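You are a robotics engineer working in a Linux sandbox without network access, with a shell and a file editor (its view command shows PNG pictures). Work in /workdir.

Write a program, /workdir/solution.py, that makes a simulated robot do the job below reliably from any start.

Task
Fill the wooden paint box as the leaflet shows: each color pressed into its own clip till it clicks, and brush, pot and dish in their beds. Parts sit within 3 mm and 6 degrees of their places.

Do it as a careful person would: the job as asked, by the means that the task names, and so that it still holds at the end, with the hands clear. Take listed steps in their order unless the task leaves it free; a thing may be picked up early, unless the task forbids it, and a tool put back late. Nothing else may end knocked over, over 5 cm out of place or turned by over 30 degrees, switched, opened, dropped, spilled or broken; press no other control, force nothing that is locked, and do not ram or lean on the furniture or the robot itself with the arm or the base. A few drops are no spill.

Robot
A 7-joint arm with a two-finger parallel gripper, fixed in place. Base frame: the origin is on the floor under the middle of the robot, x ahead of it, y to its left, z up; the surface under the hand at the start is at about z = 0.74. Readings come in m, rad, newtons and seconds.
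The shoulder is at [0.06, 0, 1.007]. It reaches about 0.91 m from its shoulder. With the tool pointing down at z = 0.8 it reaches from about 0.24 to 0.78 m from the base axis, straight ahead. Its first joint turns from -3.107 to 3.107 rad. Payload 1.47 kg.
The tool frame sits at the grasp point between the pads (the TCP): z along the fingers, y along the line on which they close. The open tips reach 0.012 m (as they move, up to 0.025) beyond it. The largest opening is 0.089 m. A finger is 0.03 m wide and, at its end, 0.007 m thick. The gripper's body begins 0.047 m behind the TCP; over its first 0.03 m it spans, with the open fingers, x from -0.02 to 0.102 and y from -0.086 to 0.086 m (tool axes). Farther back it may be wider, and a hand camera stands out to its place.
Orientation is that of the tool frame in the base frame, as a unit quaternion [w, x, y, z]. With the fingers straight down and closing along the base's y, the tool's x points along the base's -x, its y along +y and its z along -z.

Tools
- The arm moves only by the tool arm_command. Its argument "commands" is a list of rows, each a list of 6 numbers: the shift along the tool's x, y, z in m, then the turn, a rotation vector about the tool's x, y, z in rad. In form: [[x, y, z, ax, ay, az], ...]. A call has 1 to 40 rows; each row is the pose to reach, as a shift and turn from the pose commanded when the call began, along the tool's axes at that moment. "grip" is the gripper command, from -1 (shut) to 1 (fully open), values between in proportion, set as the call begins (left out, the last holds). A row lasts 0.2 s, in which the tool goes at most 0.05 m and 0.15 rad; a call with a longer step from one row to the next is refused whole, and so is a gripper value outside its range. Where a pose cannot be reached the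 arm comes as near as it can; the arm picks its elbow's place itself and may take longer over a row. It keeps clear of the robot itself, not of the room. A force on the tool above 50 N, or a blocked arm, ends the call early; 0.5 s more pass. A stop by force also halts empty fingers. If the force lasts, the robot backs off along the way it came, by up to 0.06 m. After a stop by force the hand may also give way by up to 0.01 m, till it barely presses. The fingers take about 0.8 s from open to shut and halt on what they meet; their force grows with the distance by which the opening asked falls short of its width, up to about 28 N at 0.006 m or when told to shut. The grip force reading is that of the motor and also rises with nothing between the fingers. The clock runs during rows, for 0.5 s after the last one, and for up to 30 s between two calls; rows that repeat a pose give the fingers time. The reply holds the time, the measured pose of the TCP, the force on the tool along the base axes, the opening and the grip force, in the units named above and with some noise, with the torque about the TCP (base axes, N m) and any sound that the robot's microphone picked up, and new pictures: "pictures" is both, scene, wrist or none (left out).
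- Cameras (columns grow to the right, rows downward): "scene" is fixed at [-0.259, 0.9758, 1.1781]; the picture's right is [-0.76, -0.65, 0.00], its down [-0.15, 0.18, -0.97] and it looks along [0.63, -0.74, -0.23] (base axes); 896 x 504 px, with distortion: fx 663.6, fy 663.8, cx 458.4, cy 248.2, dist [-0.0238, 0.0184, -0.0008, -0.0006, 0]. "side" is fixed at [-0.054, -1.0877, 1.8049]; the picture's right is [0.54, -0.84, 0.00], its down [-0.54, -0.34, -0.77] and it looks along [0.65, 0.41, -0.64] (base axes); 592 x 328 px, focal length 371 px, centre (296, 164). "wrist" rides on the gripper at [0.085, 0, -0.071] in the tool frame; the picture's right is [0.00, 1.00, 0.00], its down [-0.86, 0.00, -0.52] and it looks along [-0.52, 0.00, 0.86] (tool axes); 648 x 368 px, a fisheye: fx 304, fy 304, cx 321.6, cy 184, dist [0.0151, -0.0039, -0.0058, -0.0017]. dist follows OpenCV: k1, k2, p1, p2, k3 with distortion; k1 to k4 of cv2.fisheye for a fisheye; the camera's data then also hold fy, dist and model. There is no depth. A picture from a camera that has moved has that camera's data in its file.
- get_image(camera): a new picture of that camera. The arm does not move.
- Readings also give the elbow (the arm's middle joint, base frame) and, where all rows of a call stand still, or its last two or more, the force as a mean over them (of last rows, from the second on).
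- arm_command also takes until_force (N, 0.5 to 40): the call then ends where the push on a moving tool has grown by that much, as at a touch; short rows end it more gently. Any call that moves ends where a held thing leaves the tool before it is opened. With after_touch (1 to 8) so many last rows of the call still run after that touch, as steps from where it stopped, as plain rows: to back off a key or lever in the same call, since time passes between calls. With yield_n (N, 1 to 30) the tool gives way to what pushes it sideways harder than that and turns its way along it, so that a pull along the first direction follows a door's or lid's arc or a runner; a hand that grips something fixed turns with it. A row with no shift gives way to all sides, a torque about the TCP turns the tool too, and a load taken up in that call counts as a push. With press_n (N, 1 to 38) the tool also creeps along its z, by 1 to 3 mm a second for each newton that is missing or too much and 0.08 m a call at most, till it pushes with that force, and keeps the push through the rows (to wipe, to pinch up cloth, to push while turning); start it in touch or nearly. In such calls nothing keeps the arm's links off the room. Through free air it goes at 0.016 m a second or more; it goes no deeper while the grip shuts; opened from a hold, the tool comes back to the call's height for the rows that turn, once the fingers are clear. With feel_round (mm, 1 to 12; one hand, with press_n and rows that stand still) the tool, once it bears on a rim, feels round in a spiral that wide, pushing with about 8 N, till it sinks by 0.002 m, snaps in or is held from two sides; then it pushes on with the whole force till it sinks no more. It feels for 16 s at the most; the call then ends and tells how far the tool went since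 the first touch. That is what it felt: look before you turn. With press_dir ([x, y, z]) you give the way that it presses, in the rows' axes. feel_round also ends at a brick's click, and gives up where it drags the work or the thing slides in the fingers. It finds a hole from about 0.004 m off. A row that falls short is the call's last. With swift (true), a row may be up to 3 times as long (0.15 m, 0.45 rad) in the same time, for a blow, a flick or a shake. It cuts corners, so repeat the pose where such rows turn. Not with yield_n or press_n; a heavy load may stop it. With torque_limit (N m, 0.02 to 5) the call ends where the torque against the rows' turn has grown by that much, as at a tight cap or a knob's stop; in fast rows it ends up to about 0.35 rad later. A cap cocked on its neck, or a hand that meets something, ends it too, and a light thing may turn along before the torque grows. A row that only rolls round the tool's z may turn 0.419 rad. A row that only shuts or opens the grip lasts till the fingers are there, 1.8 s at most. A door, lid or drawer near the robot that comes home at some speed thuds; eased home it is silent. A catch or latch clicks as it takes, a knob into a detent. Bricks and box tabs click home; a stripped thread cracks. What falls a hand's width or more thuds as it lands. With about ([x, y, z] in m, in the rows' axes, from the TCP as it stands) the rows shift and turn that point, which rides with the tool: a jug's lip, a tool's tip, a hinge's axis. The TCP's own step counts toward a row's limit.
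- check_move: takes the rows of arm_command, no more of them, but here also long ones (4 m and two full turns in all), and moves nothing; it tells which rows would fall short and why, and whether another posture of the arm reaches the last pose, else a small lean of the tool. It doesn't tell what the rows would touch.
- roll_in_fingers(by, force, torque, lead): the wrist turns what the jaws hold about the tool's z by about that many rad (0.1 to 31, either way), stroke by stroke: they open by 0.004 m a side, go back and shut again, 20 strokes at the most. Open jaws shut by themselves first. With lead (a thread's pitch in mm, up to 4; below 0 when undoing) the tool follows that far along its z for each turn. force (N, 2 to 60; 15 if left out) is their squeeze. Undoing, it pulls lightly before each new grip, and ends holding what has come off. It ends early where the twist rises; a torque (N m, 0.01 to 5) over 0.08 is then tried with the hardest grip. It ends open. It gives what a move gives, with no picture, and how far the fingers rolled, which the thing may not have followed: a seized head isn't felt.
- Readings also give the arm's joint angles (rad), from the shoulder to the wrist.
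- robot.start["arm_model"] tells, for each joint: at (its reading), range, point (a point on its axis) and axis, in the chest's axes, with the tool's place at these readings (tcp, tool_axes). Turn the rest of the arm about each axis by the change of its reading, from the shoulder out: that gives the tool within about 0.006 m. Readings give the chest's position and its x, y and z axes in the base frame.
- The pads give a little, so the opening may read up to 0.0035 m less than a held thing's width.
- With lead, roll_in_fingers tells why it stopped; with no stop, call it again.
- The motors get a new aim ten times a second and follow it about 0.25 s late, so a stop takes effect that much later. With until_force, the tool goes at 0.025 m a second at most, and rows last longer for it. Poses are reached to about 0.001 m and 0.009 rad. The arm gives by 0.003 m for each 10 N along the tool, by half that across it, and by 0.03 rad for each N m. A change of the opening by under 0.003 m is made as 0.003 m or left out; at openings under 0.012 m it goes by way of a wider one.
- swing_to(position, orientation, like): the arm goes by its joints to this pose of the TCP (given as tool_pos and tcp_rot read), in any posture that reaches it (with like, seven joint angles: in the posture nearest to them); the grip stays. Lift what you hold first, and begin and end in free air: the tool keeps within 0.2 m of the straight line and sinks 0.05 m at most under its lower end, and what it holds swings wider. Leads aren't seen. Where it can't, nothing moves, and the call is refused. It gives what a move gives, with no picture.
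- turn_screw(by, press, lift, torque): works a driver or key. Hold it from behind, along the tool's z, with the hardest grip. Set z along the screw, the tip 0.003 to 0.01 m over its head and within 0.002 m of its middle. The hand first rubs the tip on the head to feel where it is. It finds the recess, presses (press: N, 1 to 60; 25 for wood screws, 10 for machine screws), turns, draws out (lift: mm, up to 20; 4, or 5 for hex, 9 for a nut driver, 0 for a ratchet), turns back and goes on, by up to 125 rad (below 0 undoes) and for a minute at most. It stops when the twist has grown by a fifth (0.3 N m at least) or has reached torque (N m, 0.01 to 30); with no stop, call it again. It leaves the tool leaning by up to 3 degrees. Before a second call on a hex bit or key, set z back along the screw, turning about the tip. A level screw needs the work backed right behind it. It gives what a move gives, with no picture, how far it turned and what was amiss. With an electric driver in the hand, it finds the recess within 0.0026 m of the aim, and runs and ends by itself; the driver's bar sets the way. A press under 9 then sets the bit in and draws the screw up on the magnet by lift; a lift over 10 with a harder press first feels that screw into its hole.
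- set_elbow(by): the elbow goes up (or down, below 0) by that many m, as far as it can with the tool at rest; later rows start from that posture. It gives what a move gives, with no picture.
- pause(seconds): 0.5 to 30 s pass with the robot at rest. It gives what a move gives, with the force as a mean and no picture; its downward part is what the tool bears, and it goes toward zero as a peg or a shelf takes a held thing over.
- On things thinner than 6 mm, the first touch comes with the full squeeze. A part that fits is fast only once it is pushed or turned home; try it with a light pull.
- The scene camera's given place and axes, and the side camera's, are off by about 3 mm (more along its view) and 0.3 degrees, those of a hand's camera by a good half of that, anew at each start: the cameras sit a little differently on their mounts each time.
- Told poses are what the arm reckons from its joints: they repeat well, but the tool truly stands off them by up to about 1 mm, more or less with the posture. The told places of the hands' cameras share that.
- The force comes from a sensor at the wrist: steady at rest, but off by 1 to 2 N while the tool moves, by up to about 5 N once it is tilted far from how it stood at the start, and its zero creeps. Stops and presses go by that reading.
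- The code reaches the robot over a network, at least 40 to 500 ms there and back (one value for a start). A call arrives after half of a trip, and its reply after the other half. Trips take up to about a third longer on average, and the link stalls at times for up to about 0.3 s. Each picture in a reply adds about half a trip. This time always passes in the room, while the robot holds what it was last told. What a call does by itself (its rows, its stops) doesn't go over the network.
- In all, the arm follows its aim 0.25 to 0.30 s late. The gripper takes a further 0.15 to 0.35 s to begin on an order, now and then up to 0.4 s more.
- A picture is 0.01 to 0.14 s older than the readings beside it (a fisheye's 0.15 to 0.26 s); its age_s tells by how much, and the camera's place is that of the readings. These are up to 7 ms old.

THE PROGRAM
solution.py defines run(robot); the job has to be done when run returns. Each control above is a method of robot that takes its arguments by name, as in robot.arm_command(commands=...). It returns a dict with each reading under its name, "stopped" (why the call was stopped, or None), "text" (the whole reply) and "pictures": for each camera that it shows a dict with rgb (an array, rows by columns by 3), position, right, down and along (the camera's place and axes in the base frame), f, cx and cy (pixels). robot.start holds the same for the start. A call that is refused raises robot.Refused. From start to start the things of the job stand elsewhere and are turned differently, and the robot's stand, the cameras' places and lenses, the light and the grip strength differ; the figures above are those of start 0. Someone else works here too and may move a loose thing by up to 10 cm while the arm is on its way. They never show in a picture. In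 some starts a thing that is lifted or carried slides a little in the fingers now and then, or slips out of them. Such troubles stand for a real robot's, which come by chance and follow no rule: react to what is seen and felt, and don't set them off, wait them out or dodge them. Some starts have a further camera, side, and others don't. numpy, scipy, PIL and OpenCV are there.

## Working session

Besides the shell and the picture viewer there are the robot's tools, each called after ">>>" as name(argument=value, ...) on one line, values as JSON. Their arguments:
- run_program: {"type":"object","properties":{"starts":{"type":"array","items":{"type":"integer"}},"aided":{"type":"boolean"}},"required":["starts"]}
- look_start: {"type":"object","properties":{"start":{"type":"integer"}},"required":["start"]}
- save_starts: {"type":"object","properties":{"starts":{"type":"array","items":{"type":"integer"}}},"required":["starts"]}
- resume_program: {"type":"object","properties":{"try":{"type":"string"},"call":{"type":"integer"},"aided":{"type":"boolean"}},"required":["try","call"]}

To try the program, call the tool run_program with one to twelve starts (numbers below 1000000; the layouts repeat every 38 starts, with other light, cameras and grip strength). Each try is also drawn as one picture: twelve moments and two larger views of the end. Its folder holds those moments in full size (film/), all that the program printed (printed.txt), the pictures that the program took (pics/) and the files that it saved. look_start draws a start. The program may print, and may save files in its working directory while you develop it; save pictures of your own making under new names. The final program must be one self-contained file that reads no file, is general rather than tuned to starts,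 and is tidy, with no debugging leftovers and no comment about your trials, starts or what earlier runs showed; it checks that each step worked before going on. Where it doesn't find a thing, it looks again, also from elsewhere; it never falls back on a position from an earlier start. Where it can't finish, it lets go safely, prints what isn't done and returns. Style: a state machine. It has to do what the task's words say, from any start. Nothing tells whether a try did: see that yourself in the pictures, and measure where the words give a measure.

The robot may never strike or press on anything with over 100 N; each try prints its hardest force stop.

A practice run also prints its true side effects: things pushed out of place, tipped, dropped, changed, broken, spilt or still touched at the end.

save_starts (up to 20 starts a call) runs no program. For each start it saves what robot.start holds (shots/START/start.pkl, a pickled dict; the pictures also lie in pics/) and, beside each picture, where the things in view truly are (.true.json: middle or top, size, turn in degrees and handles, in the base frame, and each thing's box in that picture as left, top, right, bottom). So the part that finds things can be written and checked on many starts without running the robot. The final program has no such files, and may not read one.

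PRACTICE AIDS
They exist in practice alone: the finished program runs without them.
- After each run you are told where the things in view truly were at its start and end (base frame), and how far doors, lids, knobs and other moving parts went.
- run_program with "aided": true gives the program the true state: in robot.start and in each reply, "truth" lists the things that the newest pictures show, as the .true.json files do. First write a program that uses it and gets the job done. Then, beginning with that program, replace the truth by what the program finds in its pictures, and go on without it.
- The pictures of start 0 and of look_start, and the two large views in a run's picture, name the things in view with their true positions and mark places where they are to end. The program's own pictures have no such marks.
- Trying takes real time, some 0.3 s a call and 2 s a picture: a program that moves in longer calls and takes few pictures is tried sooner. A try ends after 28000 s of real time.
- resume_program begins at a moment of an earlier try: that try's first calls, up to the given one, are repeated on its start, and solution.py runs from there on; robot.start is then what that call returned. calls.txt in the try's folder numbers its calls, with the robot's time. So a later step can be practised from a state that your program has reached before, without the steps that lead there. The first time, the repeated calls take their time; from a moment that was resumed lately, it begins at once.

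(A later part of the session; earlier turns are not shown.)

```bash
cd /workdir && cat src/a_head.py src/b_view.py src/c_outline.py
```

```text
"""Fill the watercolor box as its leaflet shows, using the wrist camera, touch and hearing."""
import contextlib
import functools
import itertools
from collections import Counter
from dataclasses import dataclass, field

import cv2
import numpy as np
from scipy.optimize import linear_sum_assignment
from scipy.spatial.transform import Rotation

# The kit, in metres. The box frame has its origin under the middle of the box,
# x along the box toward the ring beds, y toward the leaflet and z up.
FAR_ROW = ("white", "yellow", "orange", "red", "pink", "purple")
NEAR_ROW = ("blue", "teal", "green", "brown", "grey", "black")
COLORS = FAR_ROW + NEAR_ROW
LEAFLET_ORDER = COLORS + ("brush", "dish", "pot")
PLACES = {name: (-0.096 + 0.025 * (i % 6), 0.029 if i < 6 else -0.029) for i, name in enumerate(COLORS)}
PLACES.update(brush=(-0.0315, 0.0), dish=(0.080, -0.029), pot=(0.080, 0.030))
HALF_SIZES = {"pan": np.array([0.011, 0.016, 0.008]), "brush": np.array([0.076, 0.006, 0.006]),
              "dish": np.array([0.024, 0.024, 0.010]), "pot": np.array([0.019, 0.019, 0.017])}
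PAINT_HALF = np.array([0.0097, 0.0147, 0.0075])
BRUSH_BAND = (0.0195, 0.032)
# A paint's tint: log red / green, log blue / green, and log brightness against the pan's white rim.
TINTS = {"white": (0, 0, 0.17), "yellow": (0.15, -1.6, -0.1), "orange": (0.55, -1.0, -0.2), "red": (1.4, -0.1, -0.55),
         "pink": (0.5, 0.25, 0), "purple": (0.6, 0.95, -0.4), "blue": (-0.7, 0.65, -0.4), "teal": (-1.3, 0, -0.4),
         "green": (-0.85, -0.65, -0.5), "brown": (0.45, -0.5, -0.75), "grey": (0, 0.05, -0.2), "black": (0, 0.05, -1.3)}
BOX_HALF = np.array([0.123, 0.070])
BOX_HEIGHT, BOX_WALL, BOX_FLOOR, CLIP_TOP = 0.020, 0.008, 0.012, 0.017
MAT_HALF, MAT_THICKNESS, MAT_FROM_BOX = np.array([0.38, 0.18]), 0.009, 0.075
REST_PLACES, REST_HALF = ((-0.280, 0.045), (-0.180, 0.045)), np.array([0.005, 0.020, 0.008])
LEAFLET_HALF, LEAFLET_LEAN = np.array([0.21, 0.15]), np.radians(31)
ROUGH_TABLE_HEIGHT = 0.74
FALLEN = np.radians(55)

# The robot.
SHOULDER = np.array([0.06, 0.0, 1.007])
UPPER_ARM, FOREARM, FOREARM_SKEW = 0.298, 0.351, 0.22
WRIST_BACK, WRIST_SIDE, WRIST_REACH = 0.247, 0.076, 0.640
CAMERA_PLACE, CAMERA_AXIS = np.array([0.085, 0.0, -0.071]), np.array([-0.52, 0.0, 0.854])
FULL_OPENING = 0.089
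DOWN_STIFFNESS, SIDE_STIFFNESS = 2400, 6700
TOUCH_FORCE = 5.0
MAX_TWIST = np.radians(155)
UP = np.array([0.0, 0.0, 1.0])


# ---------------------------------------------------------------- poses

def unit(vector):
    return vector / (np.linalg.norm(vector, axis=-1, keepdims=True) + 1e-12)


def wrap(angle):
    return (angle + np.pi) % (2 * np.pi) - np.pi


def turn(rotvec):
    return Rotation.from_rotvec(np.array(rotvec, float)).as_matrix()


def rotvec_of(axes):
    return Rotation.from_matrix(np.array(axes)).as_rotvec()


def make_pose(position=(0, 0, 0), axes=np.eye(3)):
    """A 4 x 4 pose, or a stack of them."""
    position, axes = np.asarray(position, float), np.asarray(axes, float)
    pose = np.zeros(np.broadcast_shapes(position.shape[:-1], axes.shape[:-2]) + (4, 4))
    pose[..., :3, :3], pose[..., :3, 3], pose[..., 3, 3] = axes, position, 1
    return pose


def apply(pose, points):
    return points @ np.swapaxes(pose[..., :3, :3], -1, -2) + pose[..., None, :3, 3]


def shifted(pose, shift):
    return make_pose(pose[..., :3, 3] + shift, pose[..., :3, :3])


def turned_about(pose, point, rotvec):
    spin = turn(rotvec)
    return make_pose(point + spin @ (pose[:3, 3] - point), spin @ pose[:3, :3])


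def level(heading):
    return np.array([np.cos(heading), np.sin(heading), 0.0])


def heading_of(vector):
    return np.arctan2(vector[1], vector[0])


def azimuth(point):
    return heading_of(point - SHOULDER)


def angle_between(a, b):
    return np.arccos(np.clip(np.sum(unit(a) * unit(b), axis=-1), -1, 1))


def swing(start, end):
    """The shortest turn, as a rotation vector, from one direction to another."""
    return unit(np.cross(start, end)) * angle_between(start, end)


def pointing_down(heading):
    """Tool axes with the fingers down and the camera standing out toward this heading."""
    return np.column_stack([level(heading), level(heading - np.pi / 2), -UP])


def lean_and_twist(tool):
    """The tool's lean from straight down, and the camera's heading off the outward direction."""
    lean = swing(-UP, tool[:3, 2])
    return lean, wrap(heading_of(turn(-lean) @ tool[:3, 0]) - azimuth(tool[:3, 3]))


def twist_allowed(tool):
    return abs(lean_and_twist(tool)[1]) < MAX_TWIST


def tip_reach(opening):
    """How far the finger tips stand out beyond the TCP; their linkage swings as they close."""
    return np.sqrt(0.055 ** 2 - (opening / 2 - 0.009) ** 2) - 0.0295


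def block_points(low, high, spacing):
    """Points on the surface of an upright block."""
    ticks = [np.linspace(a, b, max(2, int(np.ceil(abs(b - a) / spacing)) + 1)) for a, b in zip(low, high)]
    grid = np.array(list(itertools.product(*ticks)))
    return grid[(np.isclose(grid, low) | np.isclose(grid, high)).any(axis=1)]


def finger_blocks(opening):
    """Tip, shank and linkage of both fingers, as (low, high) corners in the tool frame."""
    pad, tip = opening / 2, tip_reach(opening)
    parts = [((-0.015, pad, tip - 0.018), (0.015, pad + 0.007, tip)),
             ((-0.015, pad, tip - 0.040), (0.015, pad + 0.012, tip - 0.018)),
             ((-0.017, pad - 0.003, tip - 0.058), (0.017, pad + 0.024, tip - 0.040)),
             ((-0.020, pad - 0.003, tip - 0.090), (0.020, pad + 0.042, tip - 0.055))]
    return [(np.array(low) * (1, side, 1), np.array(high) * (1, side, 1)) for side in (1, -1) for low, high in parts]


@functools.lru_cache(64)
def fingertip_points(opening):
    blocks = finger_blocks(opening)
    return np.vstack([block_points(*blocks[i], 0.0075) for i in (0, 1, 4, 5)])


@functools.lru_cache(64)
def hand_points(opening):
    """Points on the linkage, palm, camera and wrist."""
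    blocks = finger_blocks(opening)
    return np.vstack([block_points(*blocks[i], 0.025) for i in (2, 3, 6, 7)]
                     + [block_points((0.04, -0.025, -0.11), (0.102, 0.025, -0.047), 0.025),
                        block_points((-0.04, -0.055, -0.16), (0.04, 0.055, -0.07), 0.045),
                        block_points((-0.05, -0.05, -0.30), (0.05, 0.05, -0.16), 0.05)])


def wrist_centre(tools):
    along = tools[..., :3, 2]
    bend = tools[..., :3, 3] - WRIST_BACK * along
    inward = SHOULDER - bend
    return bend + WRIST_SIDE * unit(inward - np.sum(inward * along, -1, keepdims=True) * along)


def reachable(tools, least_bend=0.3):
    """Which tool poses the arm reaches with its elbow up and its wrist bent inward, well short of straight."""
    wrist, along = wrist_centre(tools) - SHOULDER, tools[..., :3, 2]
    stretch = np.linalg.norm(wrist, axis=-1)
    outward = unit((tools[..., :3, 3] - SHOULDER) * (1, 1, 0))
    droop = np.arccos(np.clip((stretch ** 2 + FOREARM ** 2 - UPPER_ARM ** 2) / (2 * stretch * FOREARM), -1, 1))
    forearm_lean = np.arccos(-wrist[..., 2] / stretch) - droop - FOREARM_SKEW
    bend = forearm_lean - np.arctan2(np.sum(along * outward, -1), -along[..., 2])
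    return (stretch < WRIST_REACH) & (np.sum(wrist * outward, -1) > 0.12) & (bend > least_bend)


def line_between(start, goal, step=0.045, spin=0.13):
    """Tool poses from start to goal that never twist the wrist through its stop."""
    (lean_a, twist_a), (lean_b, twist_b) = lean_and_twist(start), lean_and_twist(goal)
    a, b = start[:3, 3], goal[:3, 3]
    nearest = min(np.hypot(*(a - SHOULDER)[:2]), np.hypot(*(b - SHOULDER)[:2]), 0.3)
    heading_a = azimuth(a) + twist_a
    heading_b = azimuth(b) + twist_b

    def at(share):
        offset = a + share * (b - a) - SHOULDER
        offset[:2] *= max(1.0, nearest / np.hypot(*offset[:2]))
        lean = turn(lean_a + share * (lean_b - lean_a))
        return make_pose(SHOULDER + offset, lean @ pointing_down(heading_a + share * (heading_b - heading_a)))

    angle = np.hypot(heading_b - heading_a, np.linalg.norm(lean_b - lean_a))
    length = np.linalg.norm(np.diff([at(s)[:3, 3] for s in np.linspace(0, 1, 9)], axis=0), axis=1).max() * 8
    count = int(max(1, np.ceil(length / step), np.ceil(angle * 1.1 / spin)))
    return [at(k / count) for k in range(1, count + 1)]


class Setback(Exception):
    """A step did not work; the state machine decides how to go on."""


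# ---------------------------------------------------------------- the wrist camera

WHITE, BLUE, PURPLE = np.eye(3)


@dataclass
class Camera:
    """What has been learned about the wrist camera: how it sits on its mount, and its color cast."""
    mount: np.ndarray = field(default_factory=lambda: np.eye(4))
    gains: np.ndarray = field(default_factory=lambda: np.ones(3, np.float32))


class View:
    """A wrist picture with its fisheye model, the tool's pose and a mask of what the fingers leave free."""

    def __init__(self, picture, tool, opening, camera):
        self.tool, self.camera = tool, camera
        self.focal = np.array([picture["f"], picture.get("fy", picture["f"])])
        self.centre = np.array([picture["cx"], picture["cy"]])
        self.bend = np.r_[picture["dist"][::-1], 1]
        told_axes = Rotation.from_matrix(np.column_stack([picture[k] for k in ("right", "down", "along")]))
        self.told = make_pose(picture["position"], told_axes.as_matrix())
        self.image = cv2.GaussianBlur(picture["rgb"].astype(np.float32), (0, 0), 0.7)
        self.free = self.free_pixels(opening)

    @property
    def pose(self):
        return self.told @ self.camera.mount

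    @property
    def position(self):
        return self.pose[:3, 3]

    def project(self, points):
        pose = self.pose
        local = (points - pose[:3, 3]) @ pose[:3, :3]
        radius = np.hypot(local[..., 0], local[..., 1]) + 1e-12
        angle = np.arctan2(radius, local[..., 2])
        bent = angle * np.polyval(self.bend, np.minimum(angle, 1.3) ** 2)
        return self.centre + self.focal * local[..., :2] * (bent / radius)[..., None]

    def free_pixels(self, opening):
        rows, columns = np.indices(self.image.shape[:2])
        free = (np.hypot(columns - self.centre[0], rows - self.centre[1]) < 1.02 * self.focal[0]).astype(np.uint8)
        free[:2] = free[-2:] = free[:, :2] = free[:, -2:] = 0
        for low, high in finger_blocks(opening):
            outline = self.project(apply(self.tool, block_points(low, high, 0.02)))
            cv2.fillConvexPoly(free, cv2.convexHull(outline.round().astype(np.int32)), 0)
        return cv2.erode(free, np.ones((3, 3), np.uint8))

    def sees(self, pixels):
        return read_at(self.free, pixels, cv2.INTER_NEAREST) > 0

    def colors(self, pixels):
        return read_at(self.image, pixels) * self.camera.gains

    def trace(self, pose, outline):
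        """The samples of an outline that face the camera, their pixels, and their normals, as long as they look."""
        eye = (self.position - pose[:3, 3]) @ pose[:3, :3] - outline[:, 0]
        own, beyond = np.sum(outline[:, 2:4] * eye[:, None], axis=-1).T
        better_lit = (outline[:, 4] @ WHITE > 0) & ((outline[:, 2] - outline[:, 3]) @ pose[2, :3] > 0.45)
        samples = outline[(own > 0) & ((beyond <= 0) | better_lit)]
        pixels = self.project(apply(pose, samples[:, 0]))
        steps = self.project(apply(pose, samples[:, 0] + samples[:, 1])) - pixels
        return samples, pixels, steps[:, ::-1] * (1, -1)

    def steps_across(self, pixels, normals, cues, width=1.2):
        """How much each cue rises across these pixels, and how bright it is there."""
        ahead, behind = (self.colors(pixels + side * width * unit(normals)) for side in (1, -1))
        return np.sum((cues_of(ahead) - cues_of(behind)) * cues, axis=-1), (ahead + behind) @ np.full(3, 1 / 6) + 20


def cues_of(colors):
    """How white, how blue and how purple these colors are."""
    red, green, blue = np.moveaxis(colors, -1, 0)
    least, most = np.minimum(np.minimum(red, green), blue), np.maximum(np.maximum(red, green), blue)
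    return np.stack([least - 0.5 * (most - least), blue - red, blue - green], axis=-1)


def read_at(image, pixels, method=cv2.INTER_LINEAR):
    """The image's values at any array of (column, row) places; zero outside it."""
    flat = pixels.reshape(-1, 2)
    padded = np.zeros((len(flat) // 256 + 1, 256, 2), np.float32)
    padded.reshape(-1, 2)[:len(flat)] = flat
    values = cv2.remap(image, padded, None, method).reshape((-1,) + image.shape[2:])
    return values[:len(flat)].reshape(pixels.shape[:-1] + image.shape[2:])


# ---------------------------------------------------------------- outlines, and fitting them to pictures
# An outline is an array of samples: point, step along the edge, normal of the edge's own face, normal of the
# face beyond it, and the cue that is stronger on the own face. A sample shows where only its own face is seen.

def edge(start, end, own, beyond, cue, spacing=0.004):
    count = max(1, round(np.linalg.norm(end - start) / spacing))
    points = start + (np.arange(count)[:, None] + 0.5) / count * (end - start)
    return np.stack(np.broadcast_arrays(points, (end - start) / count, own, beyond, cue), axis=1)


def rectangle(half, height):
    return np.array([[x * half[0], y * half[1], height] for x, y in ((1, 1), (-1, 1), (-1, -1), (1, -1))])


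def circle(radius, height, count=32):
    return np.array([radius * level(2 * np.pi * (k + 0.5) / count) for k in range(count)]) + height * UP


def sides(corners):
    """Start, end and outward normal of each side of a level polygon."""
    ends = np.roll(corners, -1, axis=0)
    return list(zip(corners, ends, unit(np.cross(ends - corners, UP))))


def patch(corners, cue, spacing=0.004):
    """The border of a region on a top face."""
    return np.vstack([edge(a, b, UP, -UP, cue, spacing) for a, b, _ in sides(corners)])


def prism(corners, depth, cue):
    """The silhouette of a solid that reaches down from this top face."""
    walls, down, edges = sides(corners), -depth * UP, []
    for (_, _, before), (a, b, wall) in zip(walls[-1:] + walls, walls):
        for start, end, left, right in ((a, b, UP, wall), (a + down, b + down, wall, -UP), (a + down, a, before, wall)):
            edges += [edge(start, end, left, right, cue), edge(end, start, right, left, cue)]
    return np.vstack(edges)


def rim(radius, height, width):
    return np.vstack([patch(circle(radius, height), WHITE), patch(circle(radius - width, height), -WHITE)])


def brush_outline():
    length, radius = HALF_SIZES["brush"][0], 0.0062
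    body = prism(circle(radius, length, 16), 2 * length, WHITE)
    body[body[:, 0, 2] < BRUSH_BAND[1], 4] = -WHITE
    body[body[:, 0, 2] < BRUSH_BAND[0], 4] = BLUE
    band = [edge(a, b, wall, -wall, cue) for place, cue in zip(BRUSH_BAND, (-BLUE, WHITE))
            for a, b, wall in sides(circle(radius, place, 16))]
    outline = np.vstack([body] + band)
    outline[:, :4] = outline[:, :4] @ turn((0, np.pi / 2, 0)).T
    return outline


def box_outline():
    inner, rounded_top = BOX_HALF - BOX_WALL, BOX_HEIGHT - 0.0013
    return np.vstack([edge(a, b, UP, out, -WHITE) for a, b, out in sides(rectangle(BOX_HALF, rounded_top))]
                     + [edge(b, a, UP, -out, -WHITE) for a, b, out in sides(rectangle(inner, rounded_top))]
                     + [edge(b, a, -out, out, -WHITE) for a, b, out in sides(rectangle(inner, BOX_FLOOR))])


PAINTS = {"pan": patch(rectangle(PAINT_HALF, PAINT_HALF[2]), -WHITE),
          "white": patch(rectangle(PAINT_HALF - 0.0004, PAINT_HALF[2]), WHITE)}
OUTLINES = {"blank": prism(rectangle(HALF_SIZES["pan"], 0.008), 0.016, WHITE), "brush": brush_outline(),
            "dish": rim(0.024, 0.010, 0.003), "pot": rim(0.019, 0.0165, 0.0026),
            "box": box_outline(), "mat": patch(rectangle(MAT_HALF, 0), PURPLE, 0.015)}
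OUTLINES.update({look: np.vstack([OUTLINES["blank"], paint]) for look, paint in PAINTS.items()})


def support(views, pose, outline, shifts=np.zeros((1, 3)), slack=0.6):
    """For each shift of the pose: the length of outline that the pictures confirm, and the length in view (pixels)."""
    confirmed, shown = np.zeros((2, len(shifts)))
    for view in views:
        samples, pixels, normals = view.trace(pose, outline)
        pixels = pixels + (view.project(pose[:3, 3] + shifts) - view.project(pose[:3, 3]))[:, None]
        tried = pixels + np.array([-slack, slack])[:, None, None, None] * unit(normals)
        rise, brightness = view.steps_across(tried, normals, samples[:, 4], 1.2)
        lengths = view.sees(pixels) * np.linalg.norm(normals, axis=1)
        confirmed += np.sum(lengths * np.tanh(np.maximum(rise / brightness, 0).max(axis=0) / 0.12), axis=1)
        shown += lengths.sum(axis=1)
    return confirmed, shown


def merit(confirmed, shown):
    return confirmed - 0.45 * shown


def edge_offsets(view, samples, pixels, normals, reach):
    """How far along its normal the picture's edge lies from each sample, and how much that is to be trusted."""
    ticks = np.arange(-reach - 0.5, reach + 0.6, 0.5)
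    across = unit(normals)
    lines = pixels + ticks[:, None, None] * across
    strips = lines + np.array([-0.3, 0, 0.3])[:, None, None, None] * normals[:, ::-1] * (1, -1)
    rise, brightness = (value.mean(axis=0) for value in view.steps_across(strips, normals, samples[:, 4], 0.75))
    peaks = (rise[1:-1] >= rise[:-2]) & (rise[1:-1] > rise[2:])
    best = 1 + np.argmax(peaks * rise[1:-1] / (1 + (ticks[1:-1, None] / reach) ** 2), axis=0)
    each = np.arange(len(pixels))
    before, top, after = (rise[best + k, each] for k in (-1, 0, 1))
    offsets = ticks[best] + 0.25 * np.clip((after - before) / np.maximum(2 * top - before - after, 1e-6), -1, 1)
    trust = np.tanh(np.maximum(top, 0) / brightness[best, each] / 0.08) ** 2 * peaks[best - 1, each]
    return offsets, trust * view.sees(lines[best, each]) * view.sees(pixels)


def adjust(place, spreads, views, outline, reaches):
    """Finds the values, each within about its spread of zero, for which place(values, view) fits the pictures."""
    spreads = np.asarray(spreads, float)
    values, nudges = np.zeros(len(spreads)), np.eye(len(spreads)) * 0.01
    for reach in reaches:
        found = []
        for view in views:
            samples, pixels, normals = view.trace(place(values * spreads, view), outline)
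            poses = np.array([place((values + nudge) * spreads, view) for nudge in nudges])
            slopes = np.sum((view.project(apply(poses, samples[:, 0])) - pixels) * unit(normals), axis=-1).T / 0.01
            found.append((slopes, *edge_offsets(view, samples, pixels, normals, reach)))
        slopes, offsets, trust = (np.concatenate(part) for part in zip(*found))
        step = np.zeros(len(spreads))
        for tolerance in np.geomspace(reach, 0.25 * reach, 6):
            weighted = slopes.T * trust / (1 + ((offsets - slopes @ step) / tolerance) ** 2)
            step = np.linalg.solve(weighted @ slopes + np.eye(len(spreads)), weighted @ offsets - values)
        values += step
    return values * spreads


def nudged(pose, values):
    return make_pose(pose[:3, 3] + values[:3], turn(values[3:6]) @ pose[:3, :3])


FREE = (0.01, 0.01, 0.005, 0.2, 0.2, 0.3)
LEANING = (0.01, 0.01, 0, 0.05, 0.05, 0.3)
LEVEL = (0.01, 0.01, 0.002, 0, 0, 0.3)
FLAT = (0.01, 0.01, 0, 0, 0, 0.3)


def refine(views, pose, outline, spreads, reaches=(4, 3, 2, 2)):
    return nudged(pose, adjust(lambda values, view: nudged(pose, values), spreads, views, outline, reaches))


def quality(views, pose, outline):
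    """The share of an outline that the pictures confirm."""
    confirmed, shown = support(views, pose, outline)
    return confirmed[0] / (shown[0] + 30)
```

```bash
cd /workdir && cat src/d_world.py src/d2_sight.py
```

```text
# ---------------------------------------------------------------- the table and what stands on it

def kind_of(name):
    return name if name in HALF_SIZES else "pan"


def height_of(kind, axes):
    """How far the middle of a thing lies over its lowest point."""
    half, upward = HALF_SIZES[kind], np.abs(axes[..., 2, :])
    if kind == "brush":
        return half[0] * upward[..., 0] + half[1]
    if kind == "pan":
        return upward @ half
    return half[0] * np.hypot(upward[..., 0], upward[..., 1]) + half[2] * upward[..., 2]


def body_points(kind):
    half = HALF_SIZES[kind]
    if kind in ("dish", "pot"):
        return np.vstack([circle(half[0], side * half[2], 12) for side in (1, -1)])
    return block_points(-half, half, 0.012)


def block_distance(points, pose, half):
    """Signed distance of points from a block."""
    beyond = np.abs((points - pose[:3, 3]) @ pose[:3, :3]) - half
    return np.linalg.norm(np.maximum(beyond, 0), axis=-1) + np.minimum(beyond.max(axis=-1), 0)


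def within(points, pose, half):
    return (np.abs(((points - pose[:3, 3]) @ pose[:3, :3])[..., :2]) < half[:2]).all(axis=-1)


@dataclass(eq=False)
class Thing:
    """A loose part. Its look names the outline that fits it; a pan has a tint once its paint has been seen."""
    look: str
    pose: np.ndarray
    tint: np.ndarray = None

    @property
    def kind(self):
        return kind_of(self.look)

    @property
    def position(self):
        return self.pose[:3, 3]

    @property
    def tilt(self):
        return angle_between(self.pose[:3, 2], UP)


@dataclass
class World:
    box: np.ndarray
    mat: np.ndarray
    loose: list = field(default_factory=list)
    seated: list = field(default_factory=list)
    doubts: list = field(default_factory=list)

    @property
    def mat_height(self):
        return self.mat[2, 3]

    def on_mat(self, points, margin=0.0):
        return within(points, self.mat, MAT_HALF - margin)

    def in_box(self, points, margin=0.0):
        return within(points, self.box, BOX_HALF - margin)

    def by_leaflet(self, points):
        return within(points, self.mat @ make_pose((0, MAT_HALF[1] + 0.192, 0)), np.array([LEAFLET_HALF[0] + 0.01, 0.2]))

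    def ground(self, points):
        return self.mat_height + np.where(self.in_box(points), BOX_FLOOR, np.where(self.on_mat(points), 0, -MAT_THICKNESS))

    def levels_near(self, point, size):
        """The heights on which a thing of this size may rest near the point."""
        around = point + circle(size, 0, 12)
        heights = set(self.ground(around).round(5))
        if self.in_box(point, -0.01):
            heights |= {self.mat_height + CLIP_TOP, self.mat_height + BOX_FLOOR + 2 * HALF_SIZES["pan"][2]}
        if any(block_distance(point, *rest) < size for rest in self.rests()):
            heights.add(self.mat_height + REST_HALF[2])
        return sorted(heights)

    def leans_near(self, point, size):
        """How a thing may lean near the point, off the mat's edge or on the box, as (turn, heights of its foot)."""
        if self.in_box(point, -size):
            return [(0.45 * level(k * np.pi / 4), self.levels_near(point, size)) for k in range(8)]
        offset = (point - self.mat[:3, 3]) @ self.mat[:3, :3]
        return [(angle * np.cross(UP, np.sign(offset[axis]) * self.mat[:3, axis]), [self.mat_height - MAT_THICKNESS])
                for axis in (0, 1) if -0.006 < abs(offset[axis]) - MAT_HALF[axis] < size for angle in (0.35, 0.52)]

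    def place_of(self, name):
        return self.box @ make_pose((*PLACES[name], BOX_FLOOR + HALF_SIZES[kind_of(name)][2]))

    def named(self, name):
        """The loose thing that goes by this name, or None. Pans share out the colors that are still missing."""
        things = [thing for thing in self.loose if thing.kind == kind_of(name)]
        if name not in COLORS:
            return things[-1] if things else None
        missing = [color for color in COLORS if color not in self.seated]
        costs = np.full((len(missing), len(things) + len(missing)), 0.7)
        for (row, color), (column, thing) in itertools.product(enumerate(missing), enumerate(things)):
            costs[row, column] = 0.6 if thing.tint is None else tint_gap(thing.tint, color)
        column = linear_sum_assignment(costs)[1][missing.index(name)]
        return things[column] if column < len(things) else None

    def rests(self):
        return [(self.mat @ make_pose((*place, 0)), REST_HALF) for place in REST_PLACES]

    def kit(self, without=None):
        """The seated and the loose things, as (pose, half size) blocks."""
        return ([(self.place_of(name), HALF_SIZES[kind_of(name)]) for name in self.seated]
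                + [(thing.pose, HALF_SIZES[thing.kind]) for thing in self.loose if thing is not without])

    def parts(self, without=None):
        return self.rests() + self.kit(without)

    def explains(self, point, margin):
        """Whether something known stands at this point of the table."""
        column = point + np.arange(-0.02, 0.02, 0.004)[:, None] * UP
        return any(block_distance(column, *part).min() < margin for part in self.parts())

    def furniture(self):
        """The box, the leaflet on its easel and the room beside the table."""
        foot = make_pose((0, MAT_HALF[1] - 0.004, -MAT_THICKNESS), turn((-LEAFLET_LEAN, 0, 0)))
        blocks = [(self.mat @ foot @ make_pose((0, 0.1, LEAFLET_HALF[1])), np.insert(LEAFLET_HALF, 1, 0.1) + 0.004),
                  (self.mat @ make_pose((MAT_HALF[0] + 0.43, 0, 0)), np.array([0.2, 2, 0.25])),
                  (self.box, np.r_[BOX_HALF, CLIP_TOP])]
        for axis, side in itertools.product((0, 1), (1, -1)):
            middle, half = np.zeros(3), np.r_[BOX_HALF, BOX_HEIGHT]
            middle[axis], half[axis] = side * (BOX_HALF[axis] - BOX_WALL / 2), BOX_WALL / 2
            blocks.append((self.box @ make_pose(middle), half))
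        return blocks

    def obstacles(self, without=None):
        table = (self.mat @ make_pose((0, 0, -MAT_THICKNESS - 0.1)), np.array([2, 2, 0.1]))
        mat = (self.mat @ make_pose((0, 0, -0.1)), np.r_[MAT_HALF, 0.1])
        return [table, mat] + self.furniture() + self.parts(without)

    def room(self, tools, opening, load=None):
        """How near the hand, with the points of a load in it, comes to anything at these tool poses."""
        groups = [hand_points(opening), fingertip_points(opening)] + ([] if load is None else [load])
        return min(clearance(tools, points, self.obstacles()).min() for points in groups)

    def route(self, start, goal, opening, load=None):
        """Tool poses from start to goal, by way of higher and nearer ones where the direct line is blocked."""
        def via(tool, rise, pull):
            return shifted(tool, rise * UP - pull * level(azimuth(tool[:3, 3])) * (np.hypot(*tool[:2, 3]) > 0.55))

        detours = [(0, 0), (0.03, 0), (0.03, 0.05), (0.07, 0), (0.06, 0.1), (0.12, 0.1), (0.12, 0.2)]
        ways = []
        for rise, pull in detours:
            stops = [start, via(start, rise, pull), via(goal, rise, pull), goal] if rise else [start, goal]
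            pairs = list(zip(stops, stops[1:]))
            fine = np.array([pose for a, b in pairs for pose in line_between(a, b, 0.015)])
            room, in_reach = self.room(fine, opening, load), reachable(fine, 0.15).mean()
            ways.append(((room > 0.003, in_reach, min(room, 0.012)), pairs))
            if in_reach == 1 and room > 0.012:
                break
        (clear, _, _), pairs = max(ways, key=lambda way: way[0])
        if not clear:
            raise Setback("no clear way there")
        return [pose for a, b in pairs for pose in line_between(a, b)]

    def viewpoint(self, target, heading, distance=0.1635, leans=(0, 10, 20, 30, 40, -10)):
        """A tool pose whose camera looks at the target from about this side, leaning outward only as far as it must."""
        for aside, lean, farther in itertools.product((0, 0.45, -0.45, 0.9, -0.9), np.radians(leans), (0, 0.025)):
            axes = pointing_down(heading + aside)
            tool = make_pose(target - axes @ (CAMERA_PLACE + (distance + farther) * CAMERA_AXIS), axes)
            tool = turned_about(tool, target, lean * level(azimuth(target) - np.pi / 2))
            if twist_allowed(tool) and reachable(tool) and self.room([tool], FULL_OPENING) > 0.014:
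                return tool
        return None


def tint_gap(tint, color):
    """How unlike a paint color this tint is; strong tints vary more."""
    wanted = np.array(TINTS[color])
    return np.linalg.norm(tint - wanted) / (1 + 0.5 * np.linalg.norm(wanted))


def clearance(tools, points, blocks):
    """For each tool pose, the least distance of these tool-frame points from the blocks, up to 5 cm."""
    cloud = apply(np.asarray(tools), points)
    middles = cloud.mean(axis=-2)
    size = np.linalg.norm(points - points.mean(axis=0), axis=1).max()
    least = np.full(cloud.shape[:-2], 0.05)
    for pose, half in blocks:
        near = block_distance(middles, pose, half) < size + 0.05
        if near.any():
            least[near] = np.minimum(least[near], block_distance(cloud[near], pose, half).min(axis=-1))
    return least


# ---------------------------------------------------------------- finding the box and the mat

def overhead_grid(frame, half, step):
    """A level grid of points round a frame's origin, with rows along its x axis."""
    xs, ys = (np.arange(-round(size / step), round(size / step) + 1) * step for size in half)
    return apply(frame, np.stack(np.broadcast_arrays(*np.meshgrid(xs, ys), 0.0), axis=-1))


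def match_rectangle(views, height, cue, half, border, step=0.004):
    """The level rectangle inside which a cue stands out most against its border, with its y axis pointing away."""
    grid = overhead_grid(make_pose((0.55, 0, height)), (0.5, 0.85), step)
    pixels = [view.project(grid) for view in views]
    seen = np.array([view.sees(place) for view, place in zip(views, pixels)])
    colors = np.array([view.colors(place) for view, place in zip(views, pixels)])
    strength = np.sum(seen * (cues_of(colors) @ cue), axis=0) / np.maximum(seen.sum(axis=0), 1)
    strength = np.where(seen.any(axis=0), strength, strength[seen.any(axis=0)].mean())
    best = (-np.inf, None)
    for heading in np.radians(np.arange(-180, 0, 3)):
        local = np.abs(overhead_grid(make_pose(axes=turn(-heading * UP)), [np.hypot(*half) + 2 * border] * 2, step))
        beyond = (local[..., :2] - half).max(axis=-1)
        inside, outside = beyond < 0, (beyond >= 0) & (beyond < border)
        response = cv2.filter2D(strength, -1, inside / inside.sum() - outside / outside.sum())
        if response.max() > best[0]:
            best = (response.max(), make_pose(grid.reshape(-1, 3)[response.argmax()], turn(heading * UP)))
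    return best[1]


def find_box(view, mat_height):
    """The box's pose from one picture, or None."""
    box = match_rectangle([view], mat_height + CLIP_TOP, WHITE, BOX_HALF - BOX_WALL, BOX_WALL)
    box = refine([view], shifted(box, -CLIP_TOP * UP), OUTLINES["box"], FLAT, (8, 5, 3, 2))
    return box if quality([view], box, OUTLINES["box"]) > 0.45 else None


def line_up(view, box):
    """Corrects the box's heading and its place across its length, from a picture that looks along it."""
    def place(values, _):
        return box @ make_pose((0, values[0], 0), turn(values[1] * UP))

    long_sides = OUTLINES["box"][np.abs(OUTLINES["box"][:, 1, 1]) < 1e-9]
    box = place(adjust(place, (0.002, 0.02), [view], long_sides, (4, 3, 2)), view)
    return box if quality([view], box, long_sides) > 0.6 else None


def find_mat(views, mat_height):
    mat = match_rectangle(views, mat_height, PURPLE, MAT_HALF, 0.03)
    return refine(views, mat, OUTLINES["mat"], FLAT, (10, 6, 3))


def balance(view, box):
    """Sets the camera's gains so that the floor of the box looks white."""
    pixels = view.project(overhead_grid(shifted(box, BOX_FLOOR * UP), BOX_HALF - 0.015, 0.004))
    white = np.median(view.colors(pixels)[view.sees(pixels)], axis=0)
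    view.camera.gains = view.camera.gains * white.mean() / white


def calibrate(views, box):
    """Corrects the camera's mount so that all views agree on a box whose height is known. Returns the box."""
    def place(values, view):
        return view.pose @ np.linalg.inv(nudged(np.eye(4), values[6:])) @ np.linalg.inv(view.pose) @ nudged(box, values)

    values = adjust(place, FLAT + (0.002,) * 3 + (0.004,) * 3, views, OUTLINES["box"], (10, 6, 3, 2, 2))
    views[0].camera.mount = views[0].camera.mount @ nudged(np.eye(4), values[6:])
    return nudged(box, values)
```

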